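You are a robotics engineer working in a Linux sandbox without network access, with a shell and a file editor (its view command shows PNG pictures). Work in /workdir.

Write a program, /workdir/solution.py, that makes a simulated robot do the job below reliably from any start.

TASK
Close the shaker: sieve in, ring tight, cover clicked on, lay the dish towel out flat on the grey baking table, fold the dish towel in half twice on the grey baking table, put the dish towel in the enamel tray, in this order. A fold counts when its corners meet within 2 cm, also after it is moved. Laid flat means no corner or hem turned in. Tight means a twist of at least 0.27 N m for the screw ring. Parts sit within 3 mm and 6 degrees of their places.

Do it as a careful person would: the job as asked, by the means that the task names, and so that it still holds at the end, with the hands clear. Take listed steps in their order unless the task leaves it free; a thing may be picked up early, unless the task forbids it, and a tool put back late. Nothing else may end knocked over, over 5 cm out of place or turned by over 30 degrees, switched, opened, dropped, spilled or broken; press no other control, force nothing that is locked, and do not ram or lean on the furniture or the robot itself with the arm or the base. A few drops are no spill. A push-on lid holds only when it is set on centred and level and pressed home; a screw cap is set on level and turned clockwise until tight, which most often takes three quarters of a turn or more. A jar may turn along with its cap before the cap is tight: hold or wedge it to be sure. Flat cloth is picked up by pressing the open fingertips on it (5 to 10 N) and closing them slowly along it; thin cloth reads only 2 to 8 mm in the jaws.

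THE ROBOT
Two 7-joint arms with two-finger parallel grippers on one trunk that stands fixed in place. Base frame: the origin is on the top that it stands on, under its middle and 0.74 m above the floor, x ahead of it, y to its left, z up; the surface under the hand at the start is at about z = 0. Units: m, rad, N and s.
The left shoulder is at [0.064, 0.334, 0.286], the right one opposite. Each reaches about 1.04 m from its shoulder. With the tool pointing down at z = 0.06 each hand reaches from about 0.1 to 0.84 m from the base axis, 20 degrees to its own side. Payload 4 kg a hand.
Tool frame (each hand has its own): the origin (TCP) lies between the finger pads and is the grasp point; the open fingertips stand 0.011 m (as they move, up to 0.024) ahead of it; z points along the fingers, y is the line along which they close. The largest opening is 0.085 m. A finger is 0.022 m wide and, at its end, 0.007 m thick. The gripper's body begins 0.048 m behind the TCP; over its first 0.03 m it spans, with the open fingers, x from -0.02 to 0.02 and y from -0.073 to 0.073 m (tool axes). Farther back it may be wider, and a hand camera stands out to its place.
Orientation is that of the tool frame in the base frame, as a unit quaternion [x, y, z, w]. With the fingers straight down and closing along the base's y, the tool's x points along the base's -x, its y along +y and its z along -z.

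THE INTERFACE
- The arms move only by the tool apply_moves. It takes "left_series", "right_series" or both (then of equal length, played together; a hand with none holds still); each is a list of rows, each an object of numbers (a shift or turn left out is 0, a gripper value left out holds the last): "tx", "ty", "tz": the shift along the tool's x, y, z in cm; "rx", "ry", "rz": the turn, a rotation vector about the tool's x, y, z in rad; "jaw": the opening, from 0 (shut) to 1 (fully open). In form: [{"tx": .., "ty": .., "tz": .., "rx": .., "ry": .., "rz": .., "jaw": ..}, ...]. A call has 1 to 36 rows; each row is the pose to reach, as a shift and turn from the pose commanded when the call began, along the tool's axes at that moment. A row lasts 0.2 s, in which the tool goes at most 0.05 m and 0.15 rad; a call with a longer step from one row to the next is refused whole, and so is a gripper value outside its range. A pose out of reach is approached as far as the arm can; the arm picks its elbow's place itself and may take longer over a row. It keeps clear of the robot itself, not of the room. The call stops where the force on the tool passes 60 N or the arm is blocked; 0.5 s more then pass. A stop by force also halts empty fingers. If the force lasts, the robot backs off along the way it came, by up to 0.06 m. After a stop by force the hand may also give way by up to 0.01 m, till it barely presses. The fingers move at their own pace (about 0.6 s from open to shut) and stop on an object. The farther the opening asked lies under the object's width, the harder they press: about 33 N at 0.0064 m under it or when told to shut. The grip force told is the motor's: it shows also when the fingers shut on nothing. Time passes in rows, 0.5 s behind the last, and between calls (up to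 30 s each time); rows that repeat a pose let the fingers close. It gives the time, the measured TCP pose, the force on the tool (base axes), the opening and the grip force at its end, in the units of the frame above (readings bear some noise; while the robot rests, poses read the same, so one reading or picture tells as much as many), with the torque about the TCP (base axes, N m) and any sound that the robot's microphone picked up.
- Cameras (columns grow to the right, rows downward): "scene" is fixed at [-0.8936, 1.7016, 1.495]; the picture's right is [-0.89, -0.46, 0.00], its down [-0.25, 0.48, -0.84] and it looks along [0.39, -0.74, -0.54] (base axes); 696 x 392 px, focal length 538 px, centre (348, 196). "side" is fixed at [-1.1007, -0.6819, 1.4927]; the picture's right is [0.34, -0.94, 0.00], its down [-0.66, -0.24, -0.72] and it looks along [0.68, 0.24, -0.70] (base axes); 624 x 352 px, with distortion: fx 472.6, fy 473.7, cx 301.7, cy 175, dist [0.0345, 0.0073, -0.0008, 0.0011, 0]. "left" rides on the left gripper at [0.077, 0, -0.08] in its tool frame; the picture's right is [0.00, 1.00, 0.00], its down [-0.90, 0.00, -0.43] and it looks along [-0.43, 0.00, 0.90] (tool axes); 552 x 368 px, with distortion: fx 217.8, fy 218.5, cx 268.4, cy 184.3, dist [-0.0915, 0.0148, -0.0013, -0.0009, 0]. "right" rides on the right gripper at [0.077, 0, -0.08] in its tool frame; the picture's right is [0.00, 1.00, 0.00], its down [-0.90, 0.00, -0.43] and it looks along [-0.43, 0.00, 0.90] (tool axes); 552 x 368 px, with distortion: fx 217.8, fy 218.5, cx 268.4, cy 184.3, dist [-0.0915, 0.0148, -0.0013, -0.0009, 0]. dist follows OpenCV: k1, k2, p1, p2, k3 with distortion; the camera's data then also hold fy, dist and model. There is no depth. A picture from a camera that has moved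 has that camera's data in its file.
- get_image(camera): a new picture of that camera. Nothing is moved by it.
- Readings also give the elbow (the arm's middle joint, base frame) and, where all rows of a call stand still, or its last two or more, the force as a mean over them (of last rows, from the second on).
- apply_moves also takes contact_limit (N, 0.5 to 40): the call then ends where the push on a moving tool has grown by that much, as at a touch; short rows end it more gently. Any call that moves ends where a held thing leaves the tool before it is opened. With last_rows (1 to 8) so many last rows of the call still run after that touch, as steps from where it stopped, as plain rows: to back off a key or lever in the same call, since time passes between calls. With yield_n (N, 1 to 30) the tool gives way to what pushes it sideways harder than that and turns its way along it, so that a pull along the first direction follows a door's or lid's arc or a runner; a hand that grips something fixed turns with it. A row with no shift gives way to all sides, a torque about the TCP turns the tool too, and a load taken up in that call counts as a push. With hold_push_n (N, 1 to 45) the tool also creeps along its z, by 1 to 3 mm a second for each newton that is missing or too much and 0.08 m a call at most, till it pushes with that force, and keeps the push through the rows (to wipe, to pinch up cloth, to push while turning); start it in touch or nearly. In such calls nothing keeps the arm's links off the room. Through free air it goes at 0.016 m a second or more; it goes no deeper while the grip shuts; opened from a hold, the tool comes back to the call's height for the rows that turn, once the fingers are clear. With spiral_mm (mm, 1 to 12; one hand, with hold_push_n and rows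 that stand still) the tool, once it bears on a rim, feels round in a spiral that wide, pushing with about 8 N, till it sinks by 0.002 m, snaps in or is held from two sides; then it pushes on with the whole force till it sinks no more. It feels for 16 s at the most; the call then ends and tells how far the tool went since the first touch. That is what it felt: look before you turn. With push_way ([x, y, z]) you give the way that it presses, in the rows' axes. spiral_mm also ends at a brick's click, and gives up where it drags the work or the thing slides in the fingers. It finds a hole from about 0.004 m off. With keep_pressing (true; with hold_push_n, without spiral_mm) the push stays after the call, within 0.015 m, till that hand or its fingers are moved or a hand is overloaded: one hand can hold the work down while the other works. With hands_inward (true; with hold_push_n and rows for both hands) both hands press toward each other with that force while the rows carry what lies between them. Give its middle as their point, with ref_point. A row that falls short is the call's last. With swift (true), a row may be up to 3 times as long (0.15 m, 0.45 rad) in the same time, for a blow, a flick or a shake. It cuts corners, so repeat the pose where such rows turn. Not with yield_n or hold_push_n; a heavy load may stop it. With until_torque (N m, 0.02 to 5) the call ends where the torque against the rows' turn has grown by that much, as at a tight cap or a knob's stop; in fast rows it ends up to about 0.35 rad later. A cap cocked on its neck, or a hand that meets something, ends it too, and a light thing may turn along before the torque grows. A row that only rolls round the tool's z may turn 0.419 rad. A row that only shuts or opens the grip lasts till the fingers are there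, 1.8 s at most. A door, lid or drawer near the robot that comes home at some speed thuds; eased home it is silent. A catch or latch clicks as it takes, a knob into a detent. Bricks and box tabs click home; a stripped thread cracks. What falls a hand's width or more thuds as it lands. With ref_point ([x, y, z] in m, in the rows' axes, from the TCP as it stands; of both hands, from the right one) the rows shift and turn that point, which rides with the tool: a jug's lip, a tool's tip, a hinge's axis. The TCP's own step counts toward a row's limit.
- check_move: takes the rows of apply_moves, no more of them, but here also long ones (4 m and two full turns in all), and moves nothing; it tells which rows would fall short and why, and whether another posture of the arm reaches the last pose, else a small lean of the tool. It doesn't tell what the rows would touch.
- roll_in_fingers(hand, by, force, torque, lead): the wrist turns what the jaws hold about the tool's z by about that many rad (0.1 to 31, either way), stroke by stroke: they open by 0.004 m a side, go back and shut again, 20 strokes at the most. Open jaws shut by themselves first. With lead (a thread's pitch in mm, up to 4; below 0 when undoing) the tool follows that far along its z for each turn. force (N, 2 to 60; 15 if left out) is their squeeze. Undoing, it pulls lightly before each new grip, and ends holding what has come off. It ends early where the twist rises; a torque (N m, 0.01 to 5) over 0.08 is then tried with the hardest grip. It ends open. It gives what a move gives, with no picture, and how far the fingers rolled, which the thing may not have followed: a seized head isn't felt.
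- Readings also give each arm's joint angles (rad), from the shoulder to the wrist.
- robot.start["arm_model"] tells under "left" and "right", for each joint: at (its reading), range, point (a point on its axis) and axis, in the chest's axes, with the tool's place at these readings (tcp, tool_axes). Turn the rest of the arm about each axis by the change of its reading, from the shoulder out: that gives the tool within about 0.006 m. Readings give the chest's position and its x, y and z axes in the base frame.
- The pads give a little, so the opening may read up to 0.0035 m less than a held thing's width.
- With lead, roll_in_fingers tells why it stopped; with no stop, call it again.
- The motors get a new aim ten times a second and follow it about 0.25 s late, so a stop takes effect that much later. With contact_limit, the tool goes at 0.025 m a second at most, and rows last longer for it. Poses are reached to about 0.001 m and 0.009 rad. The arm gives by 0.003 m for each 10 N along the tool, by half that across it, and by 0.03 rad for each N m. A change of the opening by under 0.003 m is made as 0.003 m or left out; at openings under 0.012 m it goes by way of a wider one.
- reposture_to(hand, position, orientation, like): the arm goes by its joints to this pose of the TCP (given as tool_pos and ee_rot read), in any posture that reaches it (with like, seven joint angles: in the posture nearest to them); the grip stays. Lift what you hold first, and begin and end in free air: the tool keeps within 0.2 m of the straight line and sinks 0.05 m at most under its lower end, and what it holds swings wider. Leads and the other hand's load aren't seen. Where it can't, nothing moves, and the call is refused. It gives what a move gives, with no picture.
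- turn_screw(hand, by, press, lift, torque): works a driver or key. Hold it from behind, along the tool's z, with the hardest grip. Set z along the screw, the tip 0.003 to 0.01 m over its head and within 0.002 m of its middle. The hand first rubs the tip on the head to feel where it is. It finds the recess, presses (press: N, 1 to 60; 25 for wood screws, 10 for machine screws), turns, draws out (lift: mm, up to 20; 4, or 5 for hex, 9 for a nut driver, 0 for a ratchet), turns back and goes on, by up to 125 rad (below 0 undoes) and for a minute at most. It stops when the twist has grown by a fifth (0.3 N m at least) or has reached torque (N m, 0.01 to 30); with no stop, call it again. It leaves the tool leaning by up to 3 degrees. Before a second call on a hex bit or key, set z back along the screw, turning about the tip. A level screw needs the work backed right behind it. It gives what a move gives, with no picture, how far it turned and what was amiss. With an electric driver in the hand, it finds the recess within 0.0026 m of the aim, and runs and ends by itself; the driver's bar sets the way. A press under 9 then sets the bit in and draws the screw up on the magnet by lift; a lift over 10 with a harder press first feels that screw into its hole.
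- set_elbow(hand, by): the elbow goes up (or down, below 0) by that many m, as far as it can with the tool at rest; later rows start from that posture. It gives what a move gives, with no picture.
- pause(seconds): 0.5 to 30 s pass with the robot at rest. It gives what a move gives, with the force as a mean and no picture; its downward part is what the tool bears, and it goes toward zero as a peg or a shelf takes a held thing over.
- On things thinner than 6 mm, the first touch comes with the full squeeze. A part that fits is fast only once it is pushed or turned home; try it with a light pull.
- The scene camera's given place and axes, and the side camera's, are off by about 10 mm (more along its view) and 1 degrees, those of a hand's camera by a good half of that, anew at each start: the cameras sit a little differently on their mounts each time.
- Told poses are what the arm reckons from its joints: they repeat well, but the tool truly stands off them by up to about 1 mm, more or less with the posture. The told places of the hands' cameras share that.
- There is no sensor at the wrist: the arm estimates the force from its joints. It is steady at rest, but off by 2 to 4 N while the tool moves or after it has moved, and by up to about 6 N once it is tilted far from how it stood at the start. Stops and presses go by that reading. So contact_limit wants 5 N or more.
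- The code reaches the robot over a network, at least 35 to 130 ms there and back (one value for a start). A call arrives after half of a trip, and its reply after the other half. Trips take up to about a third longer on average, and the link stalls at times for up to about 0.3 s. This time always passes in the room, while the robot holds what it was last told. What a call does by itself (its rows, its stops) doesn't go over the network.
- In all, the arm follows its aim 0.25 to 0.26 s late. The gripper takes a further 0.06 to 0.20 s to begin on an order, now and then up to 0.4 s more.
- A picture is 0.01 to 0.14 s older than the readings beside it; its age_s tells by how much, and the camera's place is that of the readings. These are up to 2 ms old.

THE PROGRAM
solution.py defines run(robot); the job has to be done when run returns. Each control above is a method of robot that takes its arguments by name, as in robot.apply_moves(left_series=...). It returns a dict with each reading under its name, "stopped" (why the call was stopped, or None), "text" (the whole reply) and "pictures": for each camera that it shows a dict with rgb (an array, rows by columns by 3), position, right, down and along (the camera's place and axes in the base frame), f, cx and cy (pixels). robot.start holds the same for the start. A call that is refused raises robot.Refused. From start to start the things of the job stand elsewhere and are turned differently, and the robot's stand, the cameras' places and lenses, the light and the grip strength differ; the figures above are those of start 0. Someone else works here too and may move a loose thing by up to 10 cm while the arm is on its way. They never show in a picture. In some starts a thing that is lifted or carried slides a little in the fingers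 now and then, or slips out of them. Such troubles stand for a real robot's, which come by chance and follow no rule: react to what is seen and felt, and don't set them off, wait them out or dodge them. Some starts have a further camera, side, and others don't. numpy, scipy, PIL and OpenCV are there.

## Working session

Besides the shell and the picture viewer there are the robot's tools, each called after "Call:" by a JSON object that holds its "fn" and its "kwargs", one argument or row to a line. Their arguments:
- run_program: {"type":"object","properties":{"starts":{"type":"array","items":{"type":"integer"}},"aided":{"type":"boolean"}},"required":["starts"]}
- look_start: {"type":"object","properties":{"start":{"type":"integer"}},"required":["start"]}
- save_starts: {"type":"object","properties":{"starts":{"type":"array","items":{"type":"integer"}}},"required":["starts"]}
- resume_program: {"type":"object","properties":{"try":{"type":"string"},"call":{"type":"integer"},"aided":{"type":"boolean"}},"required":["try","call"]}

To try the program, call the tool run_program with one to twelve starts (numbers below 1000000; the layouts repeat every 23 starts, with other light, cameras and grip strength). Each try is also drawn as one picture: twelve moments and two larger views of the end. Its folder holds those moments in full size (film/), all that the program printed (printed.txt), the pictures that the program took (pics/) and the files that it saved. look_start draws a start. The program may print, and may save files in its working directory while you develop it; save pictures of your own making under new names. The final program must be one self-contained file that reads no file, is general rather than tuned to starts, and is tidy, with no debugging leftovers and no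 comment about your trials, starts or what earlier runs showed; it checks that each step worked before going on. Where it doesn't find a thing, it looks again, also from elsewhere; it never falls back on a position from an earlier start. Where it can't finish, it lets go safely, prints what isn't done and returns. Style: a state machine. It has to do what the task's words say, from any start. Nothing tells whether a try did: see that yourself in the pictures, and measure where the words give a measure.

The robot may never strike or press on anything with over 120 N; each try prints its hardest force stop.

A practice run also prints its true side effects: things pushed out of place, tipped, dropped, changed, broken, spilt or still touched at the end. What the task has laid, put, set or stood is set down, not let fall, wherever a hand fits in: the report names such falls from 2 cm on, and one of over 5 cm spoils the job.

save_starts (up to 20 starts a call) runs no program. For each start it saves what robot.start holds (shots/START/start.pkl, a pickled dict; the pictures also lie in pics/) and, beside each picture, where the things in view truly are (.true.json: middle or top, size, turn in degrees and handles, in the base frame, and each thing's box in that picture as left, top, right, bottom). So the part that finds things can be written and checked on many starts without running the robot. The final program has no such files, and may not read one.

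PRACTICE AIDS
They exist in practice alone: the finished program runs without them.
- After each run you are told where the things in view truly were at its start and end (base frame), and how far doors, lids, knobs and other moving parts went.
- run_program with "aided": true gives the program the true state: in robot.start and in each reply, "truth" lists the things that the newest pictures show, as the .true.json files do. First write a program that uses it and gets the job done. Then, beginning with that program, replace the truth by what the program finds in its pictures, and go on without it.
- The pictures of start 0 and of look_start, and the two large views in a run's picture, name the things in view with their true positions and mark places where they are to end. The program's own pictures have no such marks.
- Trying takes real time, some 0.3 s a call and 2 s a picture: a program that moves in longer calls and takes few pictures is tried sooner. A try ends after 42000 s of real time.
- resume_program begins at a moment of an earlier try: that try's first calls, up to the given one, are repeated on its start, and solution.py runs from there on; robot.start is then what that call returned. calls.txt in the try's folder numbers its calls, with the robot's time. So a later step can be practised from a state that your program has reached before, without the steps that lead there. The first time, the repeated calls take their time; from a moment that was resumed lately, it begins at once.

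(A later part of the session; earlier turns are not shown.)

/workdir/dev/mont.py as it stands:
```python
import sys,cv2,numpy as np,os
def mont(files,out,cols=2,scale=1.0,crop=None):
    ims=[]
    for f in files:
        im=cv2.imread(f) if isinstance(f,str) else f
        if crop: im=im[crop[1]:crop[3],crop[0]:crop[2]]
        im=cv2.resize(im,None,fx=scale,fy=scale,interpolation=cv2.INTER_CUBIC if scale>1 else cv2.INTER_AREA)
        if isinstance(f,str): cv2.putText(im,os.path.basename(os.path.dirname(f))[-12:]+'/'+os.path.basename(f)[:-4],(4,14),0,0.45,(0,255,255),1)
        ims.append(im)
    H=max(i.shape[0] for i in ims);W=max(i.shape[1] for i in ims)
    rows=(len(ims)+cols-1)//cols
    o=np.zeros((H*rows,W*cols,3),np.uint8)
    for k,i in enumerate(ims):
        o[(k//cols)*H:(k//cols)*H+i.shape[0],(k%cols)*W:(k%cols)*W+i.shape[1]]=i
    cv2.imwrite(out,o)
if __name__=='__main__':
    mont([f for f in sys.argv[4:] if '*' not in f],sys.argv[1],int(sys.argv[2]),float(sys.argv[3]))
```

```bash
cd /workdir; cat dev/l.sh; for s in 200 205 209; do echo == $s; grep -n -A14 "STATE first fold" runs/141_start$s/log.txt | cut -c1-220 | head -50; done
```

```text
d=${1:-$(ls -d runs/* | tail -1)}; echo $d; grep -v " pic " $d/log.txt | cut -c1-170 | grep -E "GAPS|STATE|FAILED|RECT|STAGG|INSIDE|SHIFT|BEND|g[1-9]|\|" | sed -E 's/apply //; s/ F\[[^]]*\]//g' | cut -c1-140
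== 200
315:STATE first fold call 238 t 347.2
316-239 apply t=351.0(2) r [0.5966, -0.2272, 0.0926] F[-0.1, 1.0, 1.2] w0.0403 g0
317-240 apply t=354.5(2) l [0.3391, -0.2321, 0.0847] F[0.1, 0.6, 0.7] w0.0413 g0 r [0.6036, -0.2205, 0.088] F[-0.2, 0.3, -0.1] w0.0403 g0
318-241 apply t=355.4(1) l [0.3385, -0.2313, 0.0253] F[1.5, 1.4, 0.5] w0.0413 g0 r [0.6037, -0.2212, 0.0272] F[-2.0, 0.5, -0.2] w0.0403 g0
319-242 apply t=357.2(7) l [0.3414, -0.2155, 0.0256] F[2.8, -0.9, 9.7] w0.0000 g31 r [0.6054, -0.2019, 0.0274] F[-2.6, -2.3, 10.2] w0.0036 g9
320-GAPS shut (307 -218 1) (301 239 5) (630 248 7) (634 -202 10) 01:457 32:450 03:327 12:329 02:567 13:552 0.92
321-245 apply t=358.2(4) l [0.3385, -0.2086, 0.0343] F[0.8, 0.4, 0.0] w0.0000 g32 r [0.6047, -0.1962, 0.0353] F[-0.5, 1.5, 0.6] w0.0031 g9
322-    | stopped in row 1 (left hand): the held thing left the tool; the commanded pose is now the measured one
323-246 apply t=359.0(3) l [0.3419, -0.212, 0.0413] F[0.6, 0.6, -0.7] w0.0000 g32 r [0.6053, -0.1984, 0.0404] F[-1.6, 1.5, -1.6] w0.0031 g8
324-GAPS lifted (312 -248 1) (301 239 5) (630 248 7) (633 -199 23) 01:487 32:447 03:325 12:329 02:589 13:549 0.95
325-249 apply t=360.6(3) l [0.3418, -0.212, 0.0426] F[0.5, 0.9, 0.0] w0.0504 g0 r [0.6053, -0.1984, 0.0404] F[-0.8, -0.3, 0.1] w0.0499 g0
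326-250 apply t=361.6(0) l [0.3416, -0.2117, 0.1022] F[1.8, -1.2, 0.5] w0.0504 g0 r [0.6052, -0.1979, 0.1016] F[-0.6, 0.5, -0.7] w0.0499 g0
327-FAILED first fold the left fingers did not get the right layers (0.0 mm)
328-251 apply t=362.6(0) l [0.3416, -0.212, 0.1023] F[1.6, -1.4, 0.5] w0.0403 g0 r [0.6054, -0.199, 0.1005] F[-0.6, 0.1, -0.8] w0.0401 g0
329-STATE inspect half call 251 t 362.6
--
392:STATE first fold call 289 t 397.5
393-290 apply t=401.1(2) r [0.5995, -0.2184, 0.0931] F[-0.2, -0.1, 1.1] w0.0401 g0
394-291 apply t=401.9(0) r [0.6097, -0.2188, 0.0933] F[-1.6, 0.4, -0.4] w0.0401 g0
395-292 apply t=405.2(2) l [0.3505, -0.2355, 0.0842] F[0.5, 0.9, 0.2] w0.0415 g0 r [0.6147, -0.2144, 0.0878] F[0.2, 0.3, 0.3] w0.0401 g0
396-293 apply t=406.3(1) l [0.3507, -0.2348, 0.0239] F[1.4, 1.7, -0.4] w0.0415 g0 r [0.6161, -0.2141, 0.0265] F[-1.5, -0.5, 0.8] w0.0401 g0
397-294 apply t=408.1(6) l [0.3524, -0.2184, 0.0255] F[2.7, -1.4, 8.2] w0.0017 g4 r [0.6175, -0.1958, 0.0267] F[-2.0, -2.9, 7.7] w0.0048 g6
398-GAPS shut (332 -237 8) (299 238 5) (618 253 4) (639 -205 1) 01:476 32:458 03:308 12:319 02:567 13:558 0.93
399-297 apply t=409.5(5) l [0.3506, -0.2123, 0.0348] F[1.4, 0.8, 0.3] w0.0012 g2 r [0.6157, -0.1901, 0.0363] F[-1.0, 0.0, 0.9] w0.0024 g40
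400-GAPS lifted (318 -241 13) (299 238 5) (618 253 4) (638 -199 11) 01:479 32:452 03:322 12:319 02:578 13:553 0.92
401-300 apply t=411.4(6) l [0.3531, -0.2515, 0.0405] F[0.2, 1.5, 0.0] w0.0012 g2 r [0.6187, -0.2313, 0.0388] F[0.0, 1.4, -0.7] w0.0024 g40
402-301 apply t=416.0(18) l [0.3438, -0.1378, 0.1514] F[1.6, 1.1, 0.3] w0.0012 g2 r [0.6094, -0.1154, 0.1569] F[-1.7, 0.2, 0.0] w0.0024 g39
403-    | left hand out of reach, approached as far as the arm can: row 6 (row 6: the arm would meet the other arm; short by 0.009 m and 0.0 rad)
404-FAILED first fold a pose was out of reach
405-302 apply t=416.7(2) l [0.3442, -0.138, 0.1509] F[1.4, 0.4, -0.4] w0.0012 g3 r [0.6094, -0.1153, 0.1566] F[-1.5, 0.0, -0.2] w0.0024 g40
406-303 apply t=417.7(3) l [0.3377, -0.1387, 0.0904] F[1.7, 0.7, 0.7] w0.0012 g2 r [0.6027, -0.115, 0.0902] F[0.1, -0.3, 0.0] w0.0024 g39
== 205
187:STATE first fold call 136 t 214.2
188-137 apply t=217.8(2) r [0.568, -0.2354, 0.0915] F[-2.2, 2.4, -0.5] w0.0399 g0
189-138 apply t=221.4(2) l [0.3182, -0.2105, 0.0855] F[-1.5, -1.2, 0.8] w0.0416 g0 r [0.5771, -0.2255, 0.0877] F[-0.3, 1.1, 0.8] w0.0399 g0
190-139 apply t=222.3(1) l [0.3162, -0.2084, 0.0268] F[-2.3, -1.8, 2.2] w0.0416 g0 r [0.5761, -0.2253, 0.0284] F[-0.1, 2.4, -0.2] w0.0399 g0
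191-140 apply t=224.7(9) l [0.3191, -0.1916, 0.0261] F[-0.3, -2.2, 8.6] w0.0000 g31 r [0.5813, -0.2059, 0.0271] F[-1.1, 0.1, 9.0] w0.0050 g7
192-GAPS shut (289 -201 11) (317 275 1) (651 249 1) (602 -223 13) 01:476 32:474 03:313 12:335 02:577 13:573 0.95
193-143 apply t=225.8(4) l [0.3183, -0.185, 0.0352] F[0.8, -2.6, 1.1] w0.0000 g31 r [0.5807, -0.2021, 0.0361] F[-0.3, 2.5, -0.7] w0.0020 g38
194-    | stopped in row 1 (left hand): the held thing left the tool; the commanded pose is now the measured one
195-144 apply t=226.5(3) l [0.3194, -0.188, 0.042] F[-0.5, -1.9, 1.7] w0.0000 g31 r [0.5816, -0.2022, 0.0395] F[-0.8, 1.4, -0.5] w0.0020 g38
196-GAPS lifted (289 -193 29) (317 275 1) (651 250 1) (601 -213 26) 01:469 32:466 03:312 12:334 02:572 13:565 0.96
197-147 apply t=228.2(4) l [0.3195, -0.188, 0.0419] F[-0.6, -1.9, 1.7] w0.0505 g0 r [0.5815, -0.2021, 0.0394] F[-0.7, 1.3, -0.5] w0.0502 g0
198-148 apply t=229.2(0) l [0.3196, -0.1875, 0.1029] F[-1.6, -1.7, 2.6] w0.0505 g0 r [0.5814, -0.2013, 0.1011] F[-0.1, 0.2, -0.7] w0.0502 g0
199-FAILED first fold the left fingers did not get the right layers (0.0 mm)
200-149 apply t=230.1(0) l [0.3199, -0.1878, 0.1019] F[-1.1, -1.9, 2.2] w0.0403 g0 r [0.5813, -0.2023, 0.1] F[-0.6, 1.4, 0.7] w0.0399 g0
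201-STATE inspect half call 149 t 230.1
--
263:STATE first fold call 186 t 264.5
264-187 apply t=268.1(2) r [0.5745, -0.2255, 0.0918] F[0.6, 1.8, 1.9] w0.0403 g0
265-188 apply t=271.5(2) l [0.3243, -0.2088, 0.0842] F[0.1, -0.6, 1.5] w0.0416 g0 r [0.5816, -0.2185, 0.0883] F[-0.1, 0.2, 1.3] w0.0403 g0
266-189 apply t=272.5(1) l [0.3244, -0.209, 0.0267] F[0.2, -1.0, 2.4] w0.0416 g0 r [0.5817, -0.2172, 0.0275] F[-1.0, 1.8, 0.8] w0.0403 g0
267-190 apply t=274.4(7) l [0.326, -0.1908, 0.0262] F[1.9, -1.7, 6.6] w0.0013 g1 r [0.5868, -0.1973, 0.0275] F[-1.3, 0.3, 8.6] w0.0026 g6
268-GAPS shut (309 -188 18) (318 273 1) (652 248 1) (614 -205 3) 01:461 32:454 03:305 12:334 02:555 13:562 0.95
269-193 apply t=275.4(3) l [0.3252, -0.1842, 0.0368] F[-0.4, -1.1, -0.3] w0.0003 g0 r [0.5857, -0.1932, 0.0351] F[0.3, 1.3, 0.7] w0.0026 g5
270-GAPS lifted (294 -217 11) (318 273 1) (652 248 1) (612 -202 10) 01:490 32:451 03:318 12:334 02:586 13:558 0.96
271-196 apply t=277.2(5) l [0.3257, -0.1842, 0.0368] F[-0.1, -1.3, 0.0] w0.0502 g0 r [0.5858, -0.1933, 0.0352] F[0.5, 1.1, 0.2] w0.0505 g0
272-197 apply t=278.2(1) l [0.3255, -0.1842, 0.096] F[-1.5, 0.8, 1.6] w0.0502 g0 r [0.5845, -0.1936, 0.0945] F[0.4, 0.7, -0.4] w0.0505 g0
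273-FAILED first fold the left fingers did not get the right layers (0.3 mm)
274-198 apply t=279.3(0) l [0.3255, -0.1843, 0.0962] F[-1.5, 0.3, 1.1] w0.0399 g0 r [0.5855, -0.1933, 0.0949] F[-0.7, 1.5, 1.1] w0.0403 g0
275-STATE inspect half call 198 t 279.3
276-199 apply t=282.7(2) l [0.4892, 0.101, 0.2807] F[-1.5, -1.6, 0.8] w0.0851 g0 r [0.4892, -0.2598, 0.2805] F[0.9, 1.5, -0.3] w0.0851 g0
277-200 pic p200l
--
454:STATE first fold call 314 t 431.1
455-315 apply t=434.8(2) r [0.6004, -0.2239, 0.0924] F[-0.2, 2.4, 1.3] w0.0399 g0
456-316 apply t=435.5(0) r [0.6157, -0.2239, 0.093] F[-1.4, 0.8, 0.2] w0.0399 g0
457-317 apply t=439.1(2) l [0.3621, -0.2267, 0.0868] F[-2.4, 1.0, 1.4] w0.0416 g0 r [0.6226, -0.2179, 0.0877] F[-0.1, 0.3, 0.5] w0.0399 g0
458-318 apply t=440.2(1) l [0.363, -0.2264, 0.0253] F[-0.3, 0.4, 2.4] w0.0416 g0 r [0.6219, -0.2181, 0.0269] F[-0.6, 0.7, 1.9] w0.0399 g0
459-319 apply t=442.5(8) l [0.3647, -0.2065, 0.0261] F[1.9, -0.5, 7.4] w0.0020 g38 r [0.6256, -0.1984, 0.0274] F[-2.0, 0.7, 9.6] w0.0026 g10
460-GAPS shut (653 -198 10) (646 255 10) (303 251 6) (345 -219 9) 01:453 32:471 03:308 12:343 02:569 13:561 0.93
461-322 apply t=443.4(3) l [0.3629, -0.2016, 0.0363] F[1.6, -1.4, -0.5] w0.0020 g38 r [0.6238, -0.1936, 0.0345] F[-1.8, 2.0, -0.9] w0.0026 g10
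462-GAPS lifted (651 -194 17) (646 255 10) (303 251 6) (343 -214 19) 01:449 32:466 03:308 12:343 02:565 13:558 0.92
463-325 apply t=445.5(9) l [0.3643, -0.2584, 0.0397] F[2.0, 0.1, 1.7] w0.0020 g39 r [0.6259, -0.2501, 0.0388] F[-2.1, 2.9, -0.5] w0.0026 g10
464-326 apply t=449.5(17) l [0.3448, 0.1549, 0.0572] F[1.6, -2.1, 1.5] w0.0020 g38 r [0.6066, 0.1587, 0.0545] F[-2.0, 1.2, 1.1] w0.0026 g10
465-327 pic p327l
466-328 pic p328r
467-SHIFT [[7, 18, 0], [19, 7, 0]] corners [[326, 217, 0], [661, 211, 0]]
468-GAPS hover (634 157 38) (660 208 10) (317 213 6) (333 135 34) 01:63 32:84 03:301 12:343 02:323 13:335 0.52
== 209
194:STATE first fold call 141 t 238.4
195-142 apply t=242.3(2) r [0.5998, -0.2436, 0.091] F[-0.6, -0.9, 1.3] w0.0404 g0
196-143 apply t=243.2(0) r [0.6066, -0.2435, 0.093] F[-0.1, -0.8, 3.1] w0.0404 g0
197-144 apply t=246.6(2) l [0.3493, -0.2496, 0.0835] F[0.5, 0.9, 1.8] w0.0412 g0 r [0.6127, -0.2389, 0.0874] F[0.3, -1.1, 1.4] w0.0404 g0
198-145 apply t=247.6(1) l [0.3497, -0.2501, 0.0262] F[0.1, 1.8, 0.9] w0.0412 g0 r [0.6126, -0.238, 0.028] F[-0.3, -0.7, 2.1] w0.0404 g0
199-146 apply t=249.9(9) l [0.35, -0.2318, 0.0264] F[1.2, 0.5, 8.3] w0.0008 g3 r [0.6142, -0.2183, 0.0268] F[-1.5, -2.3, 9.5] w0.0028 g7
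200-GAPS shut (333 -243 16) (307 229 1) (646 231 1) (639 -226 4) 01:472 32:457 03:306 12:339 02:568 13:563 0.94
201-149 apply t=251.1(4) l [0.3494, -0.2258, 0.0356] F[-0.8, 1.2, 1.6] w0.0000 g0 r [0.6133, -0.2142, 0.0369] F[0.6, -1.6, 1.2] w0.0028 g7
202-    | stopped in row 1 (left hand): the held thing left the tool; the commanded pose is now the measured one
203-150 apply t=251.9(3) l [0.3499, -0.2278, 0.0419] F[-1.0, 2.5, 0.1] w0.0000 g0 r [0.614, -0.2144, 0.0406] F[0.2, -0.4, 0.5] w0.0028 g7
204-GAPS lifted (310 -261 4) (307 229 1) (646 231 1) (639 -224 18) 01:490 32:455 03:331 12:339 02:595 13:561 0.97
205-153 apply t=253.6(3) l [0.3497, -0.2277, 0.0414] F[-1.1, 2.5, 0.1] w0.0496 g0 r [0.6139, -0.2151, 0.0404] F[-0.3, -0.8, 0.7] w0.0500 g0
206-154 apply t=254.6(0) l [0.3493, -0.2279, 0.1016] F[-2.3, 1.8, 0.8] w0.0496 g0 r [0.6139, -0.215, 0.1007] F[-0.5, -1.0, 0.4] w0.0500 g0
207-FAILED first fold the left fingers did not get the right layers (0.0 mm)
208-155 apply t=255.6(0) l [0.3494, -0.2282, 0.1017] F[-2.9, 1.6, 1.4] w0.0396 g0 r [0.6143, -0.2152, 0.1008] F[0.1, -1.2, 1.1] w0.0400 g0
--
286:STATE first fold call 202 t 308.0
287-203 apply t=311.9(2) r [0.6014, -0.2484, 0.0927] F[-0.8, -1.2, 1.8] w0.0408 g0
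288-204 apply t=312.7(0) r [0.6053, -0.2484, 0.0921] F[-0.1, -1.3, 1.9] w0.0408 g0
289-205 apply t=316.1(2) l [0.3511, -0.2527, 0.0854] F[-0.7, 3.2, 0.9] w0.0412 g0 r [0.6117, -0.2429, 0.0881] F[-0.9, -1.5, 1.3] w0.0408 g0
290-206 apply t=317.1(1) l [0.3526, -0.253, 0.0261] F[1.0, 2.3, 2.1] w0.0412 g0 r [0.6121, -0.2425, 0.0278] F[-0.6, -0.9, 1.6] w0.0408 g0
291-207 apply t=319.4(9) l [0.352, -0.2344, 0.0263] F[-0.7, 1.0, 6.5] w0.0000 g31 r [0.614, -0.2245, 0.0263] F[-3.0, -4.6, 9.2] w0.0024 g42
292-GAPS shut (332 -252 4) (307 225 1) (641 234 1) (642 -234 4) 01:477 32:468 03:310 12:334 02:575 13:568 0.95
293-210 apply t=320.7(4) l [0.3521, -0.2283, 0.0358] F[-0.8, 0.6, 0.6] w0.0000 g31 r [0.6133, -0.2184, 0.0363] F[-0.9, -1.1, 0.7] w0.0024 g42
294-GAPS lifted (317 -265 6) (307 225 1) (641 234 1) (641 -228 14) 01:490 32:462 03:326 12:334 02:594 13:562 0.97
295-213 apply t=322.7(4) l [0.3514, -0.2286, 0.0362] F[-0.5, 2.4, 0.7] w0.0504 g0 r [0.6133, -0.2186, 0.0364] F[-1.0, -0.8, 1.5] w0.0504 g0
296-214 apply t=323.7(0) l [0.3518, -0.229, 0.0969] F[-1.0, 1.8, 0.5] w0.0504 g0 r [0.6134, -0.2193, 0.0972] F[0.0, -0.5, 1.3] w0.0504 g0
297-FAILED first fold the left fingers did not get the right layers (0.0 mm)
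298-215 apply t=324.7(0) l [0.3519, -0.2289, 0.0968] F[-1.0, 1.6, 0.8] w0.0404 g0 r [0.6128, -0.2193, 0.0961] F[-0.5, -1.1, 2.2] w0.0404 g0
299-STATE inspect half call 215 t 324.7
300-216 apply t=325.6(0) r [0.6005, -0.2189, 0.0968] F[0.0, -0.6, 1.3] w0.0404 g0
--
390:STATE first fold call 271 t 396.1
391-272 apply t=400.0(2) r [0.5995, -0.2399, 0.0924] F[-0.9, -0.8, 2.2] w0.0404 g0
392-273 apply t=400.8(0) r [0.6199, -0.2389, 0.0925] F[0.1, -0.4, 1.5] w0.0404 g0
393-274 apply t=404.2(2) l [0.3671, -0.2525, 0.0859] F[0.7, 0.8, -1.0] w0.0412 g0 r [0.6249, -0.2349, 0.0877] F[0.1, -0.7, 0.7] w0.0404 g0
394-275 apply t=405.2(1) l [0.3666, -0.2515, 0.0261] F[0.1, 1.4, 0.5] w0.0412 g0 r [0.6249, -0.235, 0.0279] F[-0.2, -1.9, 2.2] w0.0404 g0
395-276 apply t=407.5(9) l [0.3679, -0.2349, 0.026] F[-0.6, -0.3, 10.6] w0.0012 g1 r [0.6274, -0.2169, 0.0265] F[-2.5, -4.2, 9.0] w0.0028 g7
396-GAPS shut (352 -253 5) (305 222 1) (641 241 1) (656 -225 4) 01:477 32:466 03:305 12:336 02:572 13:568 0.95
397-279 apply t=408.6(3) l [0.3656, -0.2283, 0.035] F[0.3, 2.4, -1.1] w0.0008 g0 r [0.6258, -0.2108, 0.0364] F[-0.3, -1.4, 1.3] w0.0028 g7
398-GAPS lifted (328 -261 7) (305 222 1) (641 241 1) (655 -219 14) 01:483 32:460 03:329 12:336 02:591 13:563 0.97
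399-282 apply t=409.4(2) l [0.3669, -0.2307, 0.0359] F[0.8, 1.6, 0.6] w0.0008 g0 r [0.6266, -0.213, 0.0366] F[0.3, -2.0, 0.4] w0.0028 g6
400-    | stopped in row 1 (left hand): the held thing left the tool; the commanded pose is now the measured one
401-FAILED first fold stopped in row 1 (left hand): the held thing left the tool; the commanded pose is now the measured one
402-283 apply t=410.5(4) l [0.3671, -0.231, 0.0898] F[0.8, 1.4, 1.2] w0.0008 g0 r [0.6268, -0.2133, 0.0903] F[-1.3, -0.9, 1.5] w0.0028 g6
403-284 apply t=411.5(3) l [0.3396, -0.2307, 0.0908] F[0.3, 1.8, 1.3] w0.0008 g0 r [0.5997, -0.2133, 0.0895] F[0.3, 0.0, 1.4] w0.0028 g6
404-285 apply t=412.5(4) l [0.3399, -0.2307, 0.0386] F[0.8, 0.0, 0.0] w0.0008 g0 r [0.5998, -0.2137, 0.04] F[-0.9, -0.9, 1.0] w0.0028 g6
--
509:STATE first fold call 349 t 494.4
510-350 apply t=498.2(2) r [0.6001, -0.2249, 0.093] F[-0.4, -1.4, 2.2] w0.0400 g0
```

```bash
cd /workdir; diff /tmp/src_140b/f_towel.py src/f_towel.py | head -250
```

```text
115c115
<         arms, keys = self.arms, [{}, {}, {}]
---
>         arms, keys = self.arms, [{}, {}, {}, {}]
120c120,121
<             if start[0] > 0.6:
---
>             swings = max(abs(turn), Rot.from_matrix(now.T @ axes).magnitude()) > 0.3
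>             if swings and start[0] > 0.6:
125,128c126,130
<             keys[2][hand] = to(off_wall(goal), axes, width)
<         for part in keys + [key] * any(goal[0] > 0.6 for goal, _, _ in key.values()):
<             if part:
<                 arms.leave(part)
---
>             keys[2][hand] = to(off_wall(goal) if swings else goal, axes, width)
>             if swings and goal[0] > 0.6:
>                 keys[3] = key
>         for part in filter(None, keys):
>             arms.leave(part)
135c137
<     def survey(self, height=0.002):
---
>     def survey(self, stations=SURVEY, height=0.002):
138,139c140,141
<             self.approach(self.SURVEY)
<         for hand, (position, axes, _) in self.SURVEY.items():
---
>             self.approach(stations)
>         for hand, (position, axes, _) in stations.items():
172,173c174,175
<     def pinch(self, spots, width, push=7, clearance=0.004, step=0.0, anchored=False):
<         """Pinch the cloth up from the table; spots gives a point, the hand's axes and the way out for each hand.
---
>     def press(self, spots, openings, push, clearance, step=0.0, anchored=False):
>         """Press the fingertips on the cloth and take the jaws through these openings.
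175,176c177,178
<         Where the outer finger stands beside the cloth, the hand tilts so that it is lower by `step`.
<         If anchored, the inner finger stays where it is, and so does the cloth behind it.
---
>         Spots gives a point, the hand's axes and the way out for each hand. The hand tilts so that the outer finger
>         is lower by `step`. If anchored, the inner finger stays where it is, and so does the cloth behind it.
178c180
<         arms, widths = self.arms, [width] * 3 + list(np.arange(width - 0.01, 0.012, -0.01)) + [0]
---
>         arms, width = self.arms, openings[0]
185,186c187,189
<             shift = (tilted(hand, width) - tilted(hand, opening))[:, 2] * 0.02 - anchored * spots[hand][2] * (width - opening) / 2
<             return goals[hand] + shift, tilted(hand, opening), opening
---
>             drawn_in = max(tip_ahead(width) - tip_ahead(opening), 0)
>             shift = tilted(hand, width)[:, 2] * 0.02 - tilted(hand, opening)[:, 2] * (0.02 - drawn_in)
>             return goals[hand] + shift - anchored * spots[hand][2] * (width - opening) / 2, tilted(hand, opening), opening
191c194
<         rows = {h + '_series': arms.series(h, [pose(h, w) for w in widths]) for h in spots}
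---
>         rows = {h + '_series': arms.series(h, [pose(h, w) for w in (width, width, *openings)]) for h in spots}
192a196,199
> 
>     def pinch(self, spots, width, push=7, clearance=0.004, **manner):
>         """Pinch the cloth up from the table."""
>         self.press(spots, [*np.arange(width, 0.012, -0.01), 0], push, clearance, **manner)
244c251
<     FARTHEST = 0.664            # at which a hand gets between its hem and the wall
---
>     FARTHEST = 0.656            # at which a hand gets between its hem and the wall
431,432c438,439
<     DEPTH = 0.035               # how much of the cloth's edge the jaws take in
<     INSET = 0.037               # how far from a corner they take it
---
>     INSET = 0.037               # how far from a corner the jaws take an edge
>     OVER_PACKET = {h: to(position - Y * 0.08, axes, OPEN) for h, (position, axes, _) in Towel.SURVEY.items()}
436c443,448
<     pale = None                 # whether the hems that end up on top show a pale stripe
---
>     pale = None                 # whether the far hem and the left one end in a pale stripe
> 
>     @staticmethod
>     def depth(layers):
>         """How much of an edge the jaws take in."""
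>         return 0.028 if layers == 1 else 0.032
440,442c452,454
<         width = self.DEPTH + 0.013
<         spots = {h: (point + out * (width / 2 - self.DEPTH), axes, out) for h, (point, axes, out) in edges.items()}
<         self.pinch(spots, width, 9, 0.003 + 0.0012 * layers, step=0.001 * layers - 0.0004, anchored=True)
---
>         depth = self.depth(layers)
>         spots = {h: (point - out * (depth - 0.013) / 2, axes, out) for h, (point, axes, out) in edges.items()}
>         self.pinch(spots, depth + 0.013, 9, 0.003 + 0.0012 * layers, step=0.001 * layers - 0.0004, anchored=True)
446a459,473
>     def stretch(self, edges, layers):
>         """Pin the layers with the inner finger and stroke the top one out with the other, which unrolls its hem."""
>         spots = {h: (point - out * (OPEN - 0.007), axes, out) for h, (point, axes, out) in edges.items()}
>         self.press(spots, np.linspace(0.014, OPEN, 9), 7, 0.003 + 0.0012 * layers, step=-0.003, anchored=True)
>         self.arms.leave({h: to(self.arms.place(h) + Z * 0.06) for h in edges})
>         snap(self.eyes, 'stretched', ['left'])  # DEV
> 
>     def curl_down(self, edge, layers):
>         """Raise a ridge in all layers and let it go again; this bends the hems down, which the carrying grip bent up."""
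>         if self.board.beyond(edge[0])[0] > 0.028:
>             self.scoop({'left': edge}, layers)
>             self.release('left')
>             snap(self.eyes, 'curled', ['left'])  # DEV
>             self.stretch({'left': edge}, layers)
> 
458c485
<         At last the rear fingers stroke the edge out. Gives the left hand's corner and the way that it points.
---
>         At last they stroke the edge out. Gives where the left hand has laid it down.
461c488
<         way, yaws = unit((goal - edge).sum(axis=0)), [wrapped(heading(line), PI / 2) for line in lines]
---
>         way, yaws, depth = unit((goal - edge).sum(axis=0)), [wrapped(heading(line), PI / 2) for line in lines], self.depth(layers)
465c492
<         starts, ends = edge[index] + spans * lines[0] + way * (self.DEPTH - draw), goal[index] + spans * lines[1] - way * self.DEPTH
---
>         starts, ends = edge[index] + spans * lines[0] + way * (depth - draw), goal[index] + spans * lines[1] - way * depth
486,487c513
<         snap(self.eyes, 'open', ['left'])  # DEV
<         arms.leave(both(1, 0.022, 0, 0.03, None), both(1, 0.08, 0, 0.03, None), step=0.02)
---
>         arms.leave(both(1, 0.022, 0, 0.03, None), both(1, 0.07, 0, 0.03, None), step=0.02)
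489,496c515,517
<         return goal[0] + shifts[0], outs[0]
< 
<     def dress(self, corner, out, height):
<         """Feel for a corner that stands up higher than this, and bend it back."""
<         spots = {'left': (corner - out * 0.015 + Z * height, out)}
<         self.approach({'right': self.SURVEY['right'], **corner_keys(spots)(0, 0.05, width=0.055)})
<         self.bend_back(spots, {'left': 0.0019})
<         snap(self.eyes, 'dressed', ['left'])  # DEV
---
>         laid = {h: (end + way * depth, turned(Z * yaws[1]) @ grip, way) for h, end, grip in zip(HANDS, ends, grips)}
>         self.stretch(laid, 2 * layers)
>         return laid['left']
506,509c527,533
<         """The right hem goes onto the left one. Of the corners, the near one may be left standing up."""
<         draw = corners[1, 1] - 0.205                    # the right hand reaches no farther to the left
<         grips = down(PI), down(PI, np.interp(corners[:, 0].max(), (0.53, 0.665), (0, 0.45)))
<         self.dress(*self.fold(corners[[3, 0]], corners[[2, 1]], 'right', grips, max(draw, 0), 1, Y * 0.004), 0.009)
---
>         """The right hem goes onto the left one. The right hand is pitched for reach, the left one to make room for it."""
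>         pitch = (max(corners[1, 0], corners[0, 0] - 0.04) - 0.53) / 0.3
>         grips = down(PI, max(pitch - 0.3, -0.05)), down(PI, pitch)
>         self.approach({'right': holding(at_height(corners[0] - X * self.INSET, 0.07), grips[1], 0.04)})
>         laid = self.fold(corners[[3, 0]], corners[[2, 1]], 'right', grips, max(corners[1, 1] - 0.205, 0), 1, Y * 0.004)
>         if start_no() % 2: return  # DEV
>         self.curl_down(laid, 2)
514c538,541
<         self.dress(*self.fold(far, near, 'left', [self.AT_FAR_HEM] * 2, 0, 2, vec(0.004, 0.005, 0)), 0.012)
---
>         self.curl_down(self.fold(far, near, 'left', [self.AT_FAR_HEM] * 2, 0, 2, vec(0.004, 0.005, 0)), 4)
> 
>     def check_corner(self, hand, corners, toward, most, near=False, right=False):
>         """Look from close above whether the towel's own corners meet at that corner of the packet which lies toward here.
516,518c543,546
<     def corner_gap(self, hand, corners, index):
<         """How far apart the towel's own corners lie at this corner of the twice folded towel, as seen from close above."""
<         corner, out, ways = corners[index], outward(corners)[index], inward_ways(corners, index)
---
>         The top layer ends there in the flat towel's far hem and its left one, unless near or right say otherwise.
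>         """
>         index = np.argmax(corners @ toward)
>         corner, out, ways = corners[index], outward(corners)[index], inward_ways(corners, index)[::-1 if right else 1]
524,527c552,559
<         tips = np.array([top_corner(view, corner + (ways.sum(axis=0) + Z) * 0.008, ways, self.pale),
<                          *outer_corners(view, corner + Z * 0.004, out, self.red_things)])[:, :2]
<         say('STAGGER', hand, mm(norm(tips[:, None] - tips).max()), mm(tips), mm(corner), np.round(ways, 3).tolist())  # DEV
<         return norm(tips[:, None] - tips).max()
---
>         tips, match = stack_corners(view, corner + Z * 0.004, ways, self.pale ^ (near, right), self.red_things)
>         gap = norm(tips[:, None] - tips).max()
>         say('STAGGER', hand, mm(gap), mm(tips), mm(corner), np.round(ways, 3).tolist(), 'match %.2f' % match, 'pale', *(self.pale ^ (near, right)) * 1)  # DEV
>         if getattr(self, 'lax', 0) and (gap < 0.026 and match > 0.5 or not right): return  # DEV
>         if gap > most:
>             raise Failed(f'the corners lie {1000 * gap:.0f} mm apart')
>         if match < 0.7:
>             raise Failed('a hem lies rolled or pleated')
```

```bash
cd /workdir; grep -h -B1 "out of reach, app" runs/141_start*/log.txt | cut -c1-230; echo; for d in runs/140_start* runs/139_start* runs/138_start*; do grep -H "out of reach, app" $d/log.txt | cut -c1-230; done
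```

```text
301 apply t=416.0(18) l [0.3438, -0.1378, 0.1514] F[1.6, 1.1, 0.3] w0.0012 g2 r [0.6094, -0.1154, 0.1569] F[-1.7, 0.2, 0.0] w0.0024 g39
    | left hand out of reach, approached as far as the arm can: row 6 (row 6: the arm would meet the other arm; short by 0.009 m and 0.0 rad)
--
332 apply t=486.6(24) l [0.3463, -0.1097, 0.1703] F[1.9, 1.6, 1.2] w0.0019 g4 r [0.6069, -0.0969, 0.1773] F[1.0, 1.8, -0.9] w0.0032 g4
    | left hand out of reach, approached as far as the arm can: row 7 (row 7: the arm would meet the other arm; short by 0.019 m and 0.0 rad)
--
386 apply t=517.0(9) l [0.3389, -0.113, 0.1695] F[0.2, 0.1, -0.4] w0.0008 g0 r [0.6051, -0.0887, 0.1738] F[-1.6, 1.8, -1.0] w0.0027 g5
    | left hand out of reach, approached as far as the arm can: row 7 (row 7: the arm would meet the other arm; short by 0.014 m and 0.0 rad)
--
361 apply t=515.9(29) l [0.3455, -0.1533, 0.1535] F[-0.7, 2.2, -0.2] w0.0028 g8 r [0.6127, -0.1177, 0.1568] F[-0.8, -1.8, 1.6] w0.0024 g42
    | left hand out of reach, approached as far as the arm can: row 6 (row 6: the arm would meet the other arm; short by 0.009 m and 0.0 rad)
--
188 apply t=262.9(0) l [0.3711, 0.1541, 0.0905] F[-1.8, 2.5, -0.3] w0.0143 g0
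    | left hand out of reach, approached as far as the arm can: row 2 (row 2: the arm would meet the other arm; short by 0.007 m and 0.017 rad)
--
294 apply t=444.2(19) l [0.5339, 0.2111, 0.1966] F[0.1, 0.7, -1.2] w0.0028 g21 r [0.4018, -0.1608, 0.2048] F[2.0, -0.8, -3.8] w0.0021 g10
    | left hand out of reach, approached as far as the arm can: row 15 (row 15: joint 6, 7 at its end (1 is at the shoulder); short by 0.01 m and 0.14 rad)
--
300 apply t=451.3(1) l [0.533, 0.21, 0.1105] F[-0.9, 1.8, -0.8] w0.0851 g0
    | left hand out of reach, approached as far as the arm can: row 3 (row 3: joint 6, 7 at its end (1 is at the shoulder); short by 0.013 m and 0.157 rad)
--
209 apply t=319.2(20) l [0.3404, -0.1178, 0.1661] F[-0.7, 2.5, 0.8] w0.0029 g7 r [0.6047, -0.0991, 0.1762] F[-1.9, -1.7, -0.4] w0.0020 g35
    | left hand out of reach, approached as far as the arm can: row 7 (row 7: the arm would meet the other arm; short by 0.027 m and 0.0 rad)

runs/140_start201/log.txt:    | left hand out of reach, approached as far as the arm can: row 12 (row 12: the arm would meet the other arm; short by 0.026 m and 0.087 rad)
runs/140_start201/log.txt:    | left hand out of reach, approached as far as the arm can: row 11 (row 11: the arm would meet the other arm; short by 0.023 m and 0.07 rad)
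runs/140_start201/log.txt:    | left hand out of reach, approached as far as the arm can: row 11 (row 11: the arm would meet the other arm; short by 0.025 m and 0.087 rad)
runs/140_start201/log.txt:    | left hand out of reach, approached as far as the arm can: row 10 (row 10: the arm would meet the other arm; short by 0.015 m and 0.052 rad)
runs/140_start203/log.txt:    | left hand out of reach, approached as far as the arm can: row 11 (row 11: the arm would meet the other arm; short by 0.022 m and 0.07 rad)
runs/140_start203/log.txt:    | left hand out of reach, approached as far as the arm can: row 11 (row 11: the arm would meet the other arm; short by 0.025 m and 0.07 rad)
runs/140_start203/log.txt:    | left hand out of reach, approached as far as the arm can: row 13 (row 13: the arm would meet the other arm; short by 0.025 m and 0.07 rad)
runs/140_start203/log.txt:    | left hand out of reach, approached as far as the arm can: row 12 (row 12: the arm would meet the other arm; short by 0.025 m and 0.07 rad)
runs/140_start203/log.txt:    | left hand out of reach, approached as far as the arm can: row 11 (row 11: the arm would meet the other arm; short by 0.02 m and 0.052 rad)
runs/140_start203/log.txt:    | left hand out of reach, approached as far as the arm can: row 10 (row 10: the arm would meet the other arm; short by 0.006 m and 0.017 rad)
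runs/140_start204/log.txt:    | left hand out of reach, approached as far as the arm can: row 12 (row 12: the arm would meet the other arm; short by 0.008 m and 0.017 rad)
runs/140_start205/log.txt:    | left hand out of reach, approached as far as the arm can: row 12 (row 12: the arm would meet the other arm; short by 0.034 m and 0.105 rad)
runs/140_start207/log.txt:    | left hand out of reach, approached as far as the arm can: row 7 (row 7: the arm would meet the other arm; short by 0.029 m and 0.0 rad)
runs/138_start211/log.txt:    | left hand out of reach, approached as far as the arm can: row 2 (row 2: the arm would meet the other arm; short by 0.02 m and 0.07 rad)
```

```bash
cd /workdir; cat > dev/scoops.py <<'E'
import sys,re,glob
for run in sys.argv[1:]:
  for d in sorted(glob.glob(f'runs/{run}_start*')):
    L=open(d+'/log.txt').read().split('\n'); state=''; last=None; prev=None; lastg=None
    for i,l in enumerate(L):
        if l.startswith('STATE'): state=l.split(' call')[0][6:]
        if ' apply ' in l: prev=last; last=l
        if l.startswith('GAPS shut') and state in('first fold','crease','second fold'):
            w=re.findall(r'([lr]) \[([^]]*)\] F\[[^]]*\] w([\d.]+)',last)
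            # next lifted
            for j in range(i+1,min(i+12,len(L))):
                if L[j].startswith('GAPS lifted'): break
            k=j
            while ' apply ' not in L[k]: k-=1
            w2=re.findall(r'([lr]) \[([^]]*)\] F\[[^]]*\] w([\d.]+)',L[k])
            print(d[5:],state,last.split()[0],' '.join(f'{a}({b}) {float(c)*1000:.1f}>{float(c2[2])*1000:.1f}' for (a,b,c),c2 in zip(w,w2)))
E
python3 dev/scoops.py 140 141 | grep "first fold" | sed -E 's/0\.([0-9]{3})[0-9]*/.\1/g'
```

```text
140_start200 first fold 143 l(.337, -.215, .025) 2.4>2.4 r(.601, -.215, .028) 2.4>2.4
140_start202 first fold 387 l(.319, -.191, .026) 2.7>2.7 r(.612, -.195, .026) 4.0>3.2
140_start204 first fold 368 l(.350, -.205, .025) 3.2>2.9 r(.614, -.202, .026) 2.9>2.9
140_start205 first fold 142 l(.346, -.213, .025) 3.6>2.6 r(.612, -.216, .027) 2.0>2.0
140_start206 first fold 287 l(.338, -.184, .025) 2.5>2.5 r(.628, -.172, .027) 2.7>2.7
140_start207 first fold 169 l(.344, -.223, .025) 2.3>2.3 r(.630, -.207, .026) 2.6>2.6
140_start209 first fold 171 l(.333, -.204, .026) 2.8>2.8 r(.598, -.210, .026) 2.0>2.0
140_start210 first fold 191 l(.327, -.207, .024) 3.8>2.4 r(.620, -.218, .026) 2.8>2.8
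140_start211 first fold 300 l(.341, -.211, .025) 2.3>2.3 r(.631, -.218, .027) 8.4>2.0
141_start200 first fold 242 l(.341, -.215, .025) 0.0>0.0 r(.605, -.201, .027) 3.6>3.1
141_start200 first fold 294 l(.352, -.218, .025) 1.7>1.2 r(.617, -.195, .026) 4.8>2.4
141_start201 first fold 283 l(.343, -.211, .026) 8.5>1.9 r(.617, -.196, .026) 3.0>3.0
141_start203 first fold 261 l(.338, -.195, .025) 0.0>0.0 r(.598, -.184, .027) 2.9>2.9
141_start203 first fold 393 l(.346, -.219, .025) 2.9>2.9 r(.618, -.197, .027) 2.9>2.9
141_start204 first fold 264 l(.342, -.222, .025) 0.0>0.0 r(.605, -.224, .027) 3.2>2.9
141_start204 first fold 325 l(.351, -.223, .025) 2.6>1.9 r(.610, -.223, .027) 3.2>3.2
141_start205 first fold 140 l(.319, -.191, .026) 0.0>0.0 r(.581, -.205, .027) 5.0>2.0
141_start205 first fold 190 l(.326, -.190, .026) 1.3>0.3 r(.586, -.197, .027) 2.6>2.6
141_start205 first fold 319 l(.364, -.206, .026) 2.0>2.0 r(.625, -.198, .027) 2.6>2.6
141_start206 first fold 278 l(.341, -.226, .025) 0.0>0.0 r(.606, -.217, .026) 2.7>2.7
141_start206 first fold 328 l(.340, -0.23, .025) 0.0>0.0 r(.605, -.219, .027) 3.2>2.5
141_start206 first fold 379 l(.344, -.233, .025) 1.3>0.8 r(.610, -.219, .026) 2.7>2.7
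141_start207 first fold 265 l(.359, -.206, .025) 2.3>2.3 r(.616, -.196, .027) 4.3>2.6
141_start209 first fold 146 l(0.35, -.231, .026) 0.8>0.0 r(.614, -.218, .026) 2.8>2.8
141_start209 first fold 207 l(.352, -.234, .026) 0.0>0.0 r(.614, -.224, .026) 2.4>2.4
141_start209 first fold 276 l(.367, -.234, .026) 1.2>0.8 r(.627, -.216, .026) 2.8>2.8
141_start209 first fold 354 l(.352, -.236, .025) 2.8>2.8 r(.619, -.203, .026) 2.4>2.4
141_start210 first fold 159 l(.352, -.217, .025) 3.2>1.8 r(.613, -0.21, .027) 4.9>2.4
141_start210 first fold 181 l(.370, .197, .025) 5.6>3.2
141_start211 first fold 202 l(.342, -.213, .026) 2.9>2.9 r(.607, -.219, .027) 2.3>2.0
```

```bash
cd /workdir; ls /tmp | grep src_; grep -H "DEPTH =" /tmp/src_*/f_towel.py; ls runs/141_start209 | head -80 | tr '\n' ' '; python3 dev/mont.py /tmp/a.png 3 1.0 $(ls runs/141_start209/p14[7]*.png runs/141_start209/p15[1]*.png runs/141_start209/p208*.png runs/141_start209/p211*.png runs/141_start209/p355*.png runs/141_start209/p358*.png 2>/dev/null)
```

```text
src_067
src_068
src_075
src_078
src_086
src_093
src_095
src_100
src_101
src_111
src_112
src_113
src_114
src_118
src_119
src_122
src_129
src_131
src_137
src_140
src_140b
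/tmp/src_131/f_towel.py:    DEPTH = 0.033               # how much of the cloth's edge the jaws take in
/tmp/src_137/f_towel.py:    DEPTH = 0.035               # how much of the cloth's edge the jaws take in
/tmp/src_140/f_towel.py:    DEPTH = 0.035               # how much of the cloth's edge the jaws take in
/tmp/src_140b/f_towel.py:    DEPTH = 0.035               # how much of the cloth's edge the jaws take in
calls.txt film film.png log.txt p006r.pkl p006r.png p008map.png p008r.pkl p008r.png p012r.pkl p012rshut.png p019l.pkl p019lhang.png p021l.pkl p021l.png p021map.png p026l.pkl p026lshut.png p034r.pkl p034rhang.png p036map.png p036r.pkl p036r.png p040r.pkl p040rshut.png p044l.pkl p044ltaut.png p046l.pkl p046llaid.png p047r.pkl p047rlaid.png p051l.pkl p051l.png p052map.png p052r.pkl p052r.png p057l.pkl p057lshut.png p058r.pkl p058rshut.png p062l.pkl p062ltaut.png p064l.pkl p064llaid.png p065r.pkl p065rlaid.png p070l.pkl p070l.png p071map.png p071r.pkl p071r.png p073l.pkl p073l.png p074r.pkl p074r.png p076l.pkl p076l.png p077r.pkl p077r.png p084r.pkl p084r.png p086r.pkl p086r.png p089l.pkl p089l.png p090r.pkl p090r.png p092l.pkl p092l.png p093r.pkl p093r.png p095l.pkl p095l.png p096map.png p096r.pkl p096r.png p104l.pkl p104l.png p105map.png p105r.pkl 
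```

```bash
cd /workdir; ls runs/141_start209/*lshut.png runs/141_start209/*llifted.png; python3 dev/mont.py /tmp/a.png 3 1.0 runs/141_start209/p147lshut.png runs/141_start209/p208lshut.png runs/141_start209/p355lshut.png runs/141_start209/p151llifted.png runs/141_start209/p211llifted.png runs/141_start209/p358llifted.png
```

```text
runs/141_start209/p026lshut.png
runs/141_start209/p057lshut.png
runs/141_start209/p125lshut.png
runs/141_start209/p127llifted.png
runs/141_start209/p147lshut.png
runs/141_start209/p151llifted.png
runs/141_start209/p195lshut.png
runs/141_start209/p197llifted.png
runs/141_start209/p208lshut.png
runs/141_start209/p211llifted.png
runs/141_start209/p255lshut.png
runs/141_start209/p257llifted.png
runs/141_start209/p277lshut.png
runs/141_start209/p280llifted.png
runs/141_start209/p342lshut.png
runs/141_start209/p344llifted.png
runs/141_start209/p355lshut.png
runs/141_start209/p358llifted.png
runs/141_start209/p384lshut.png
```

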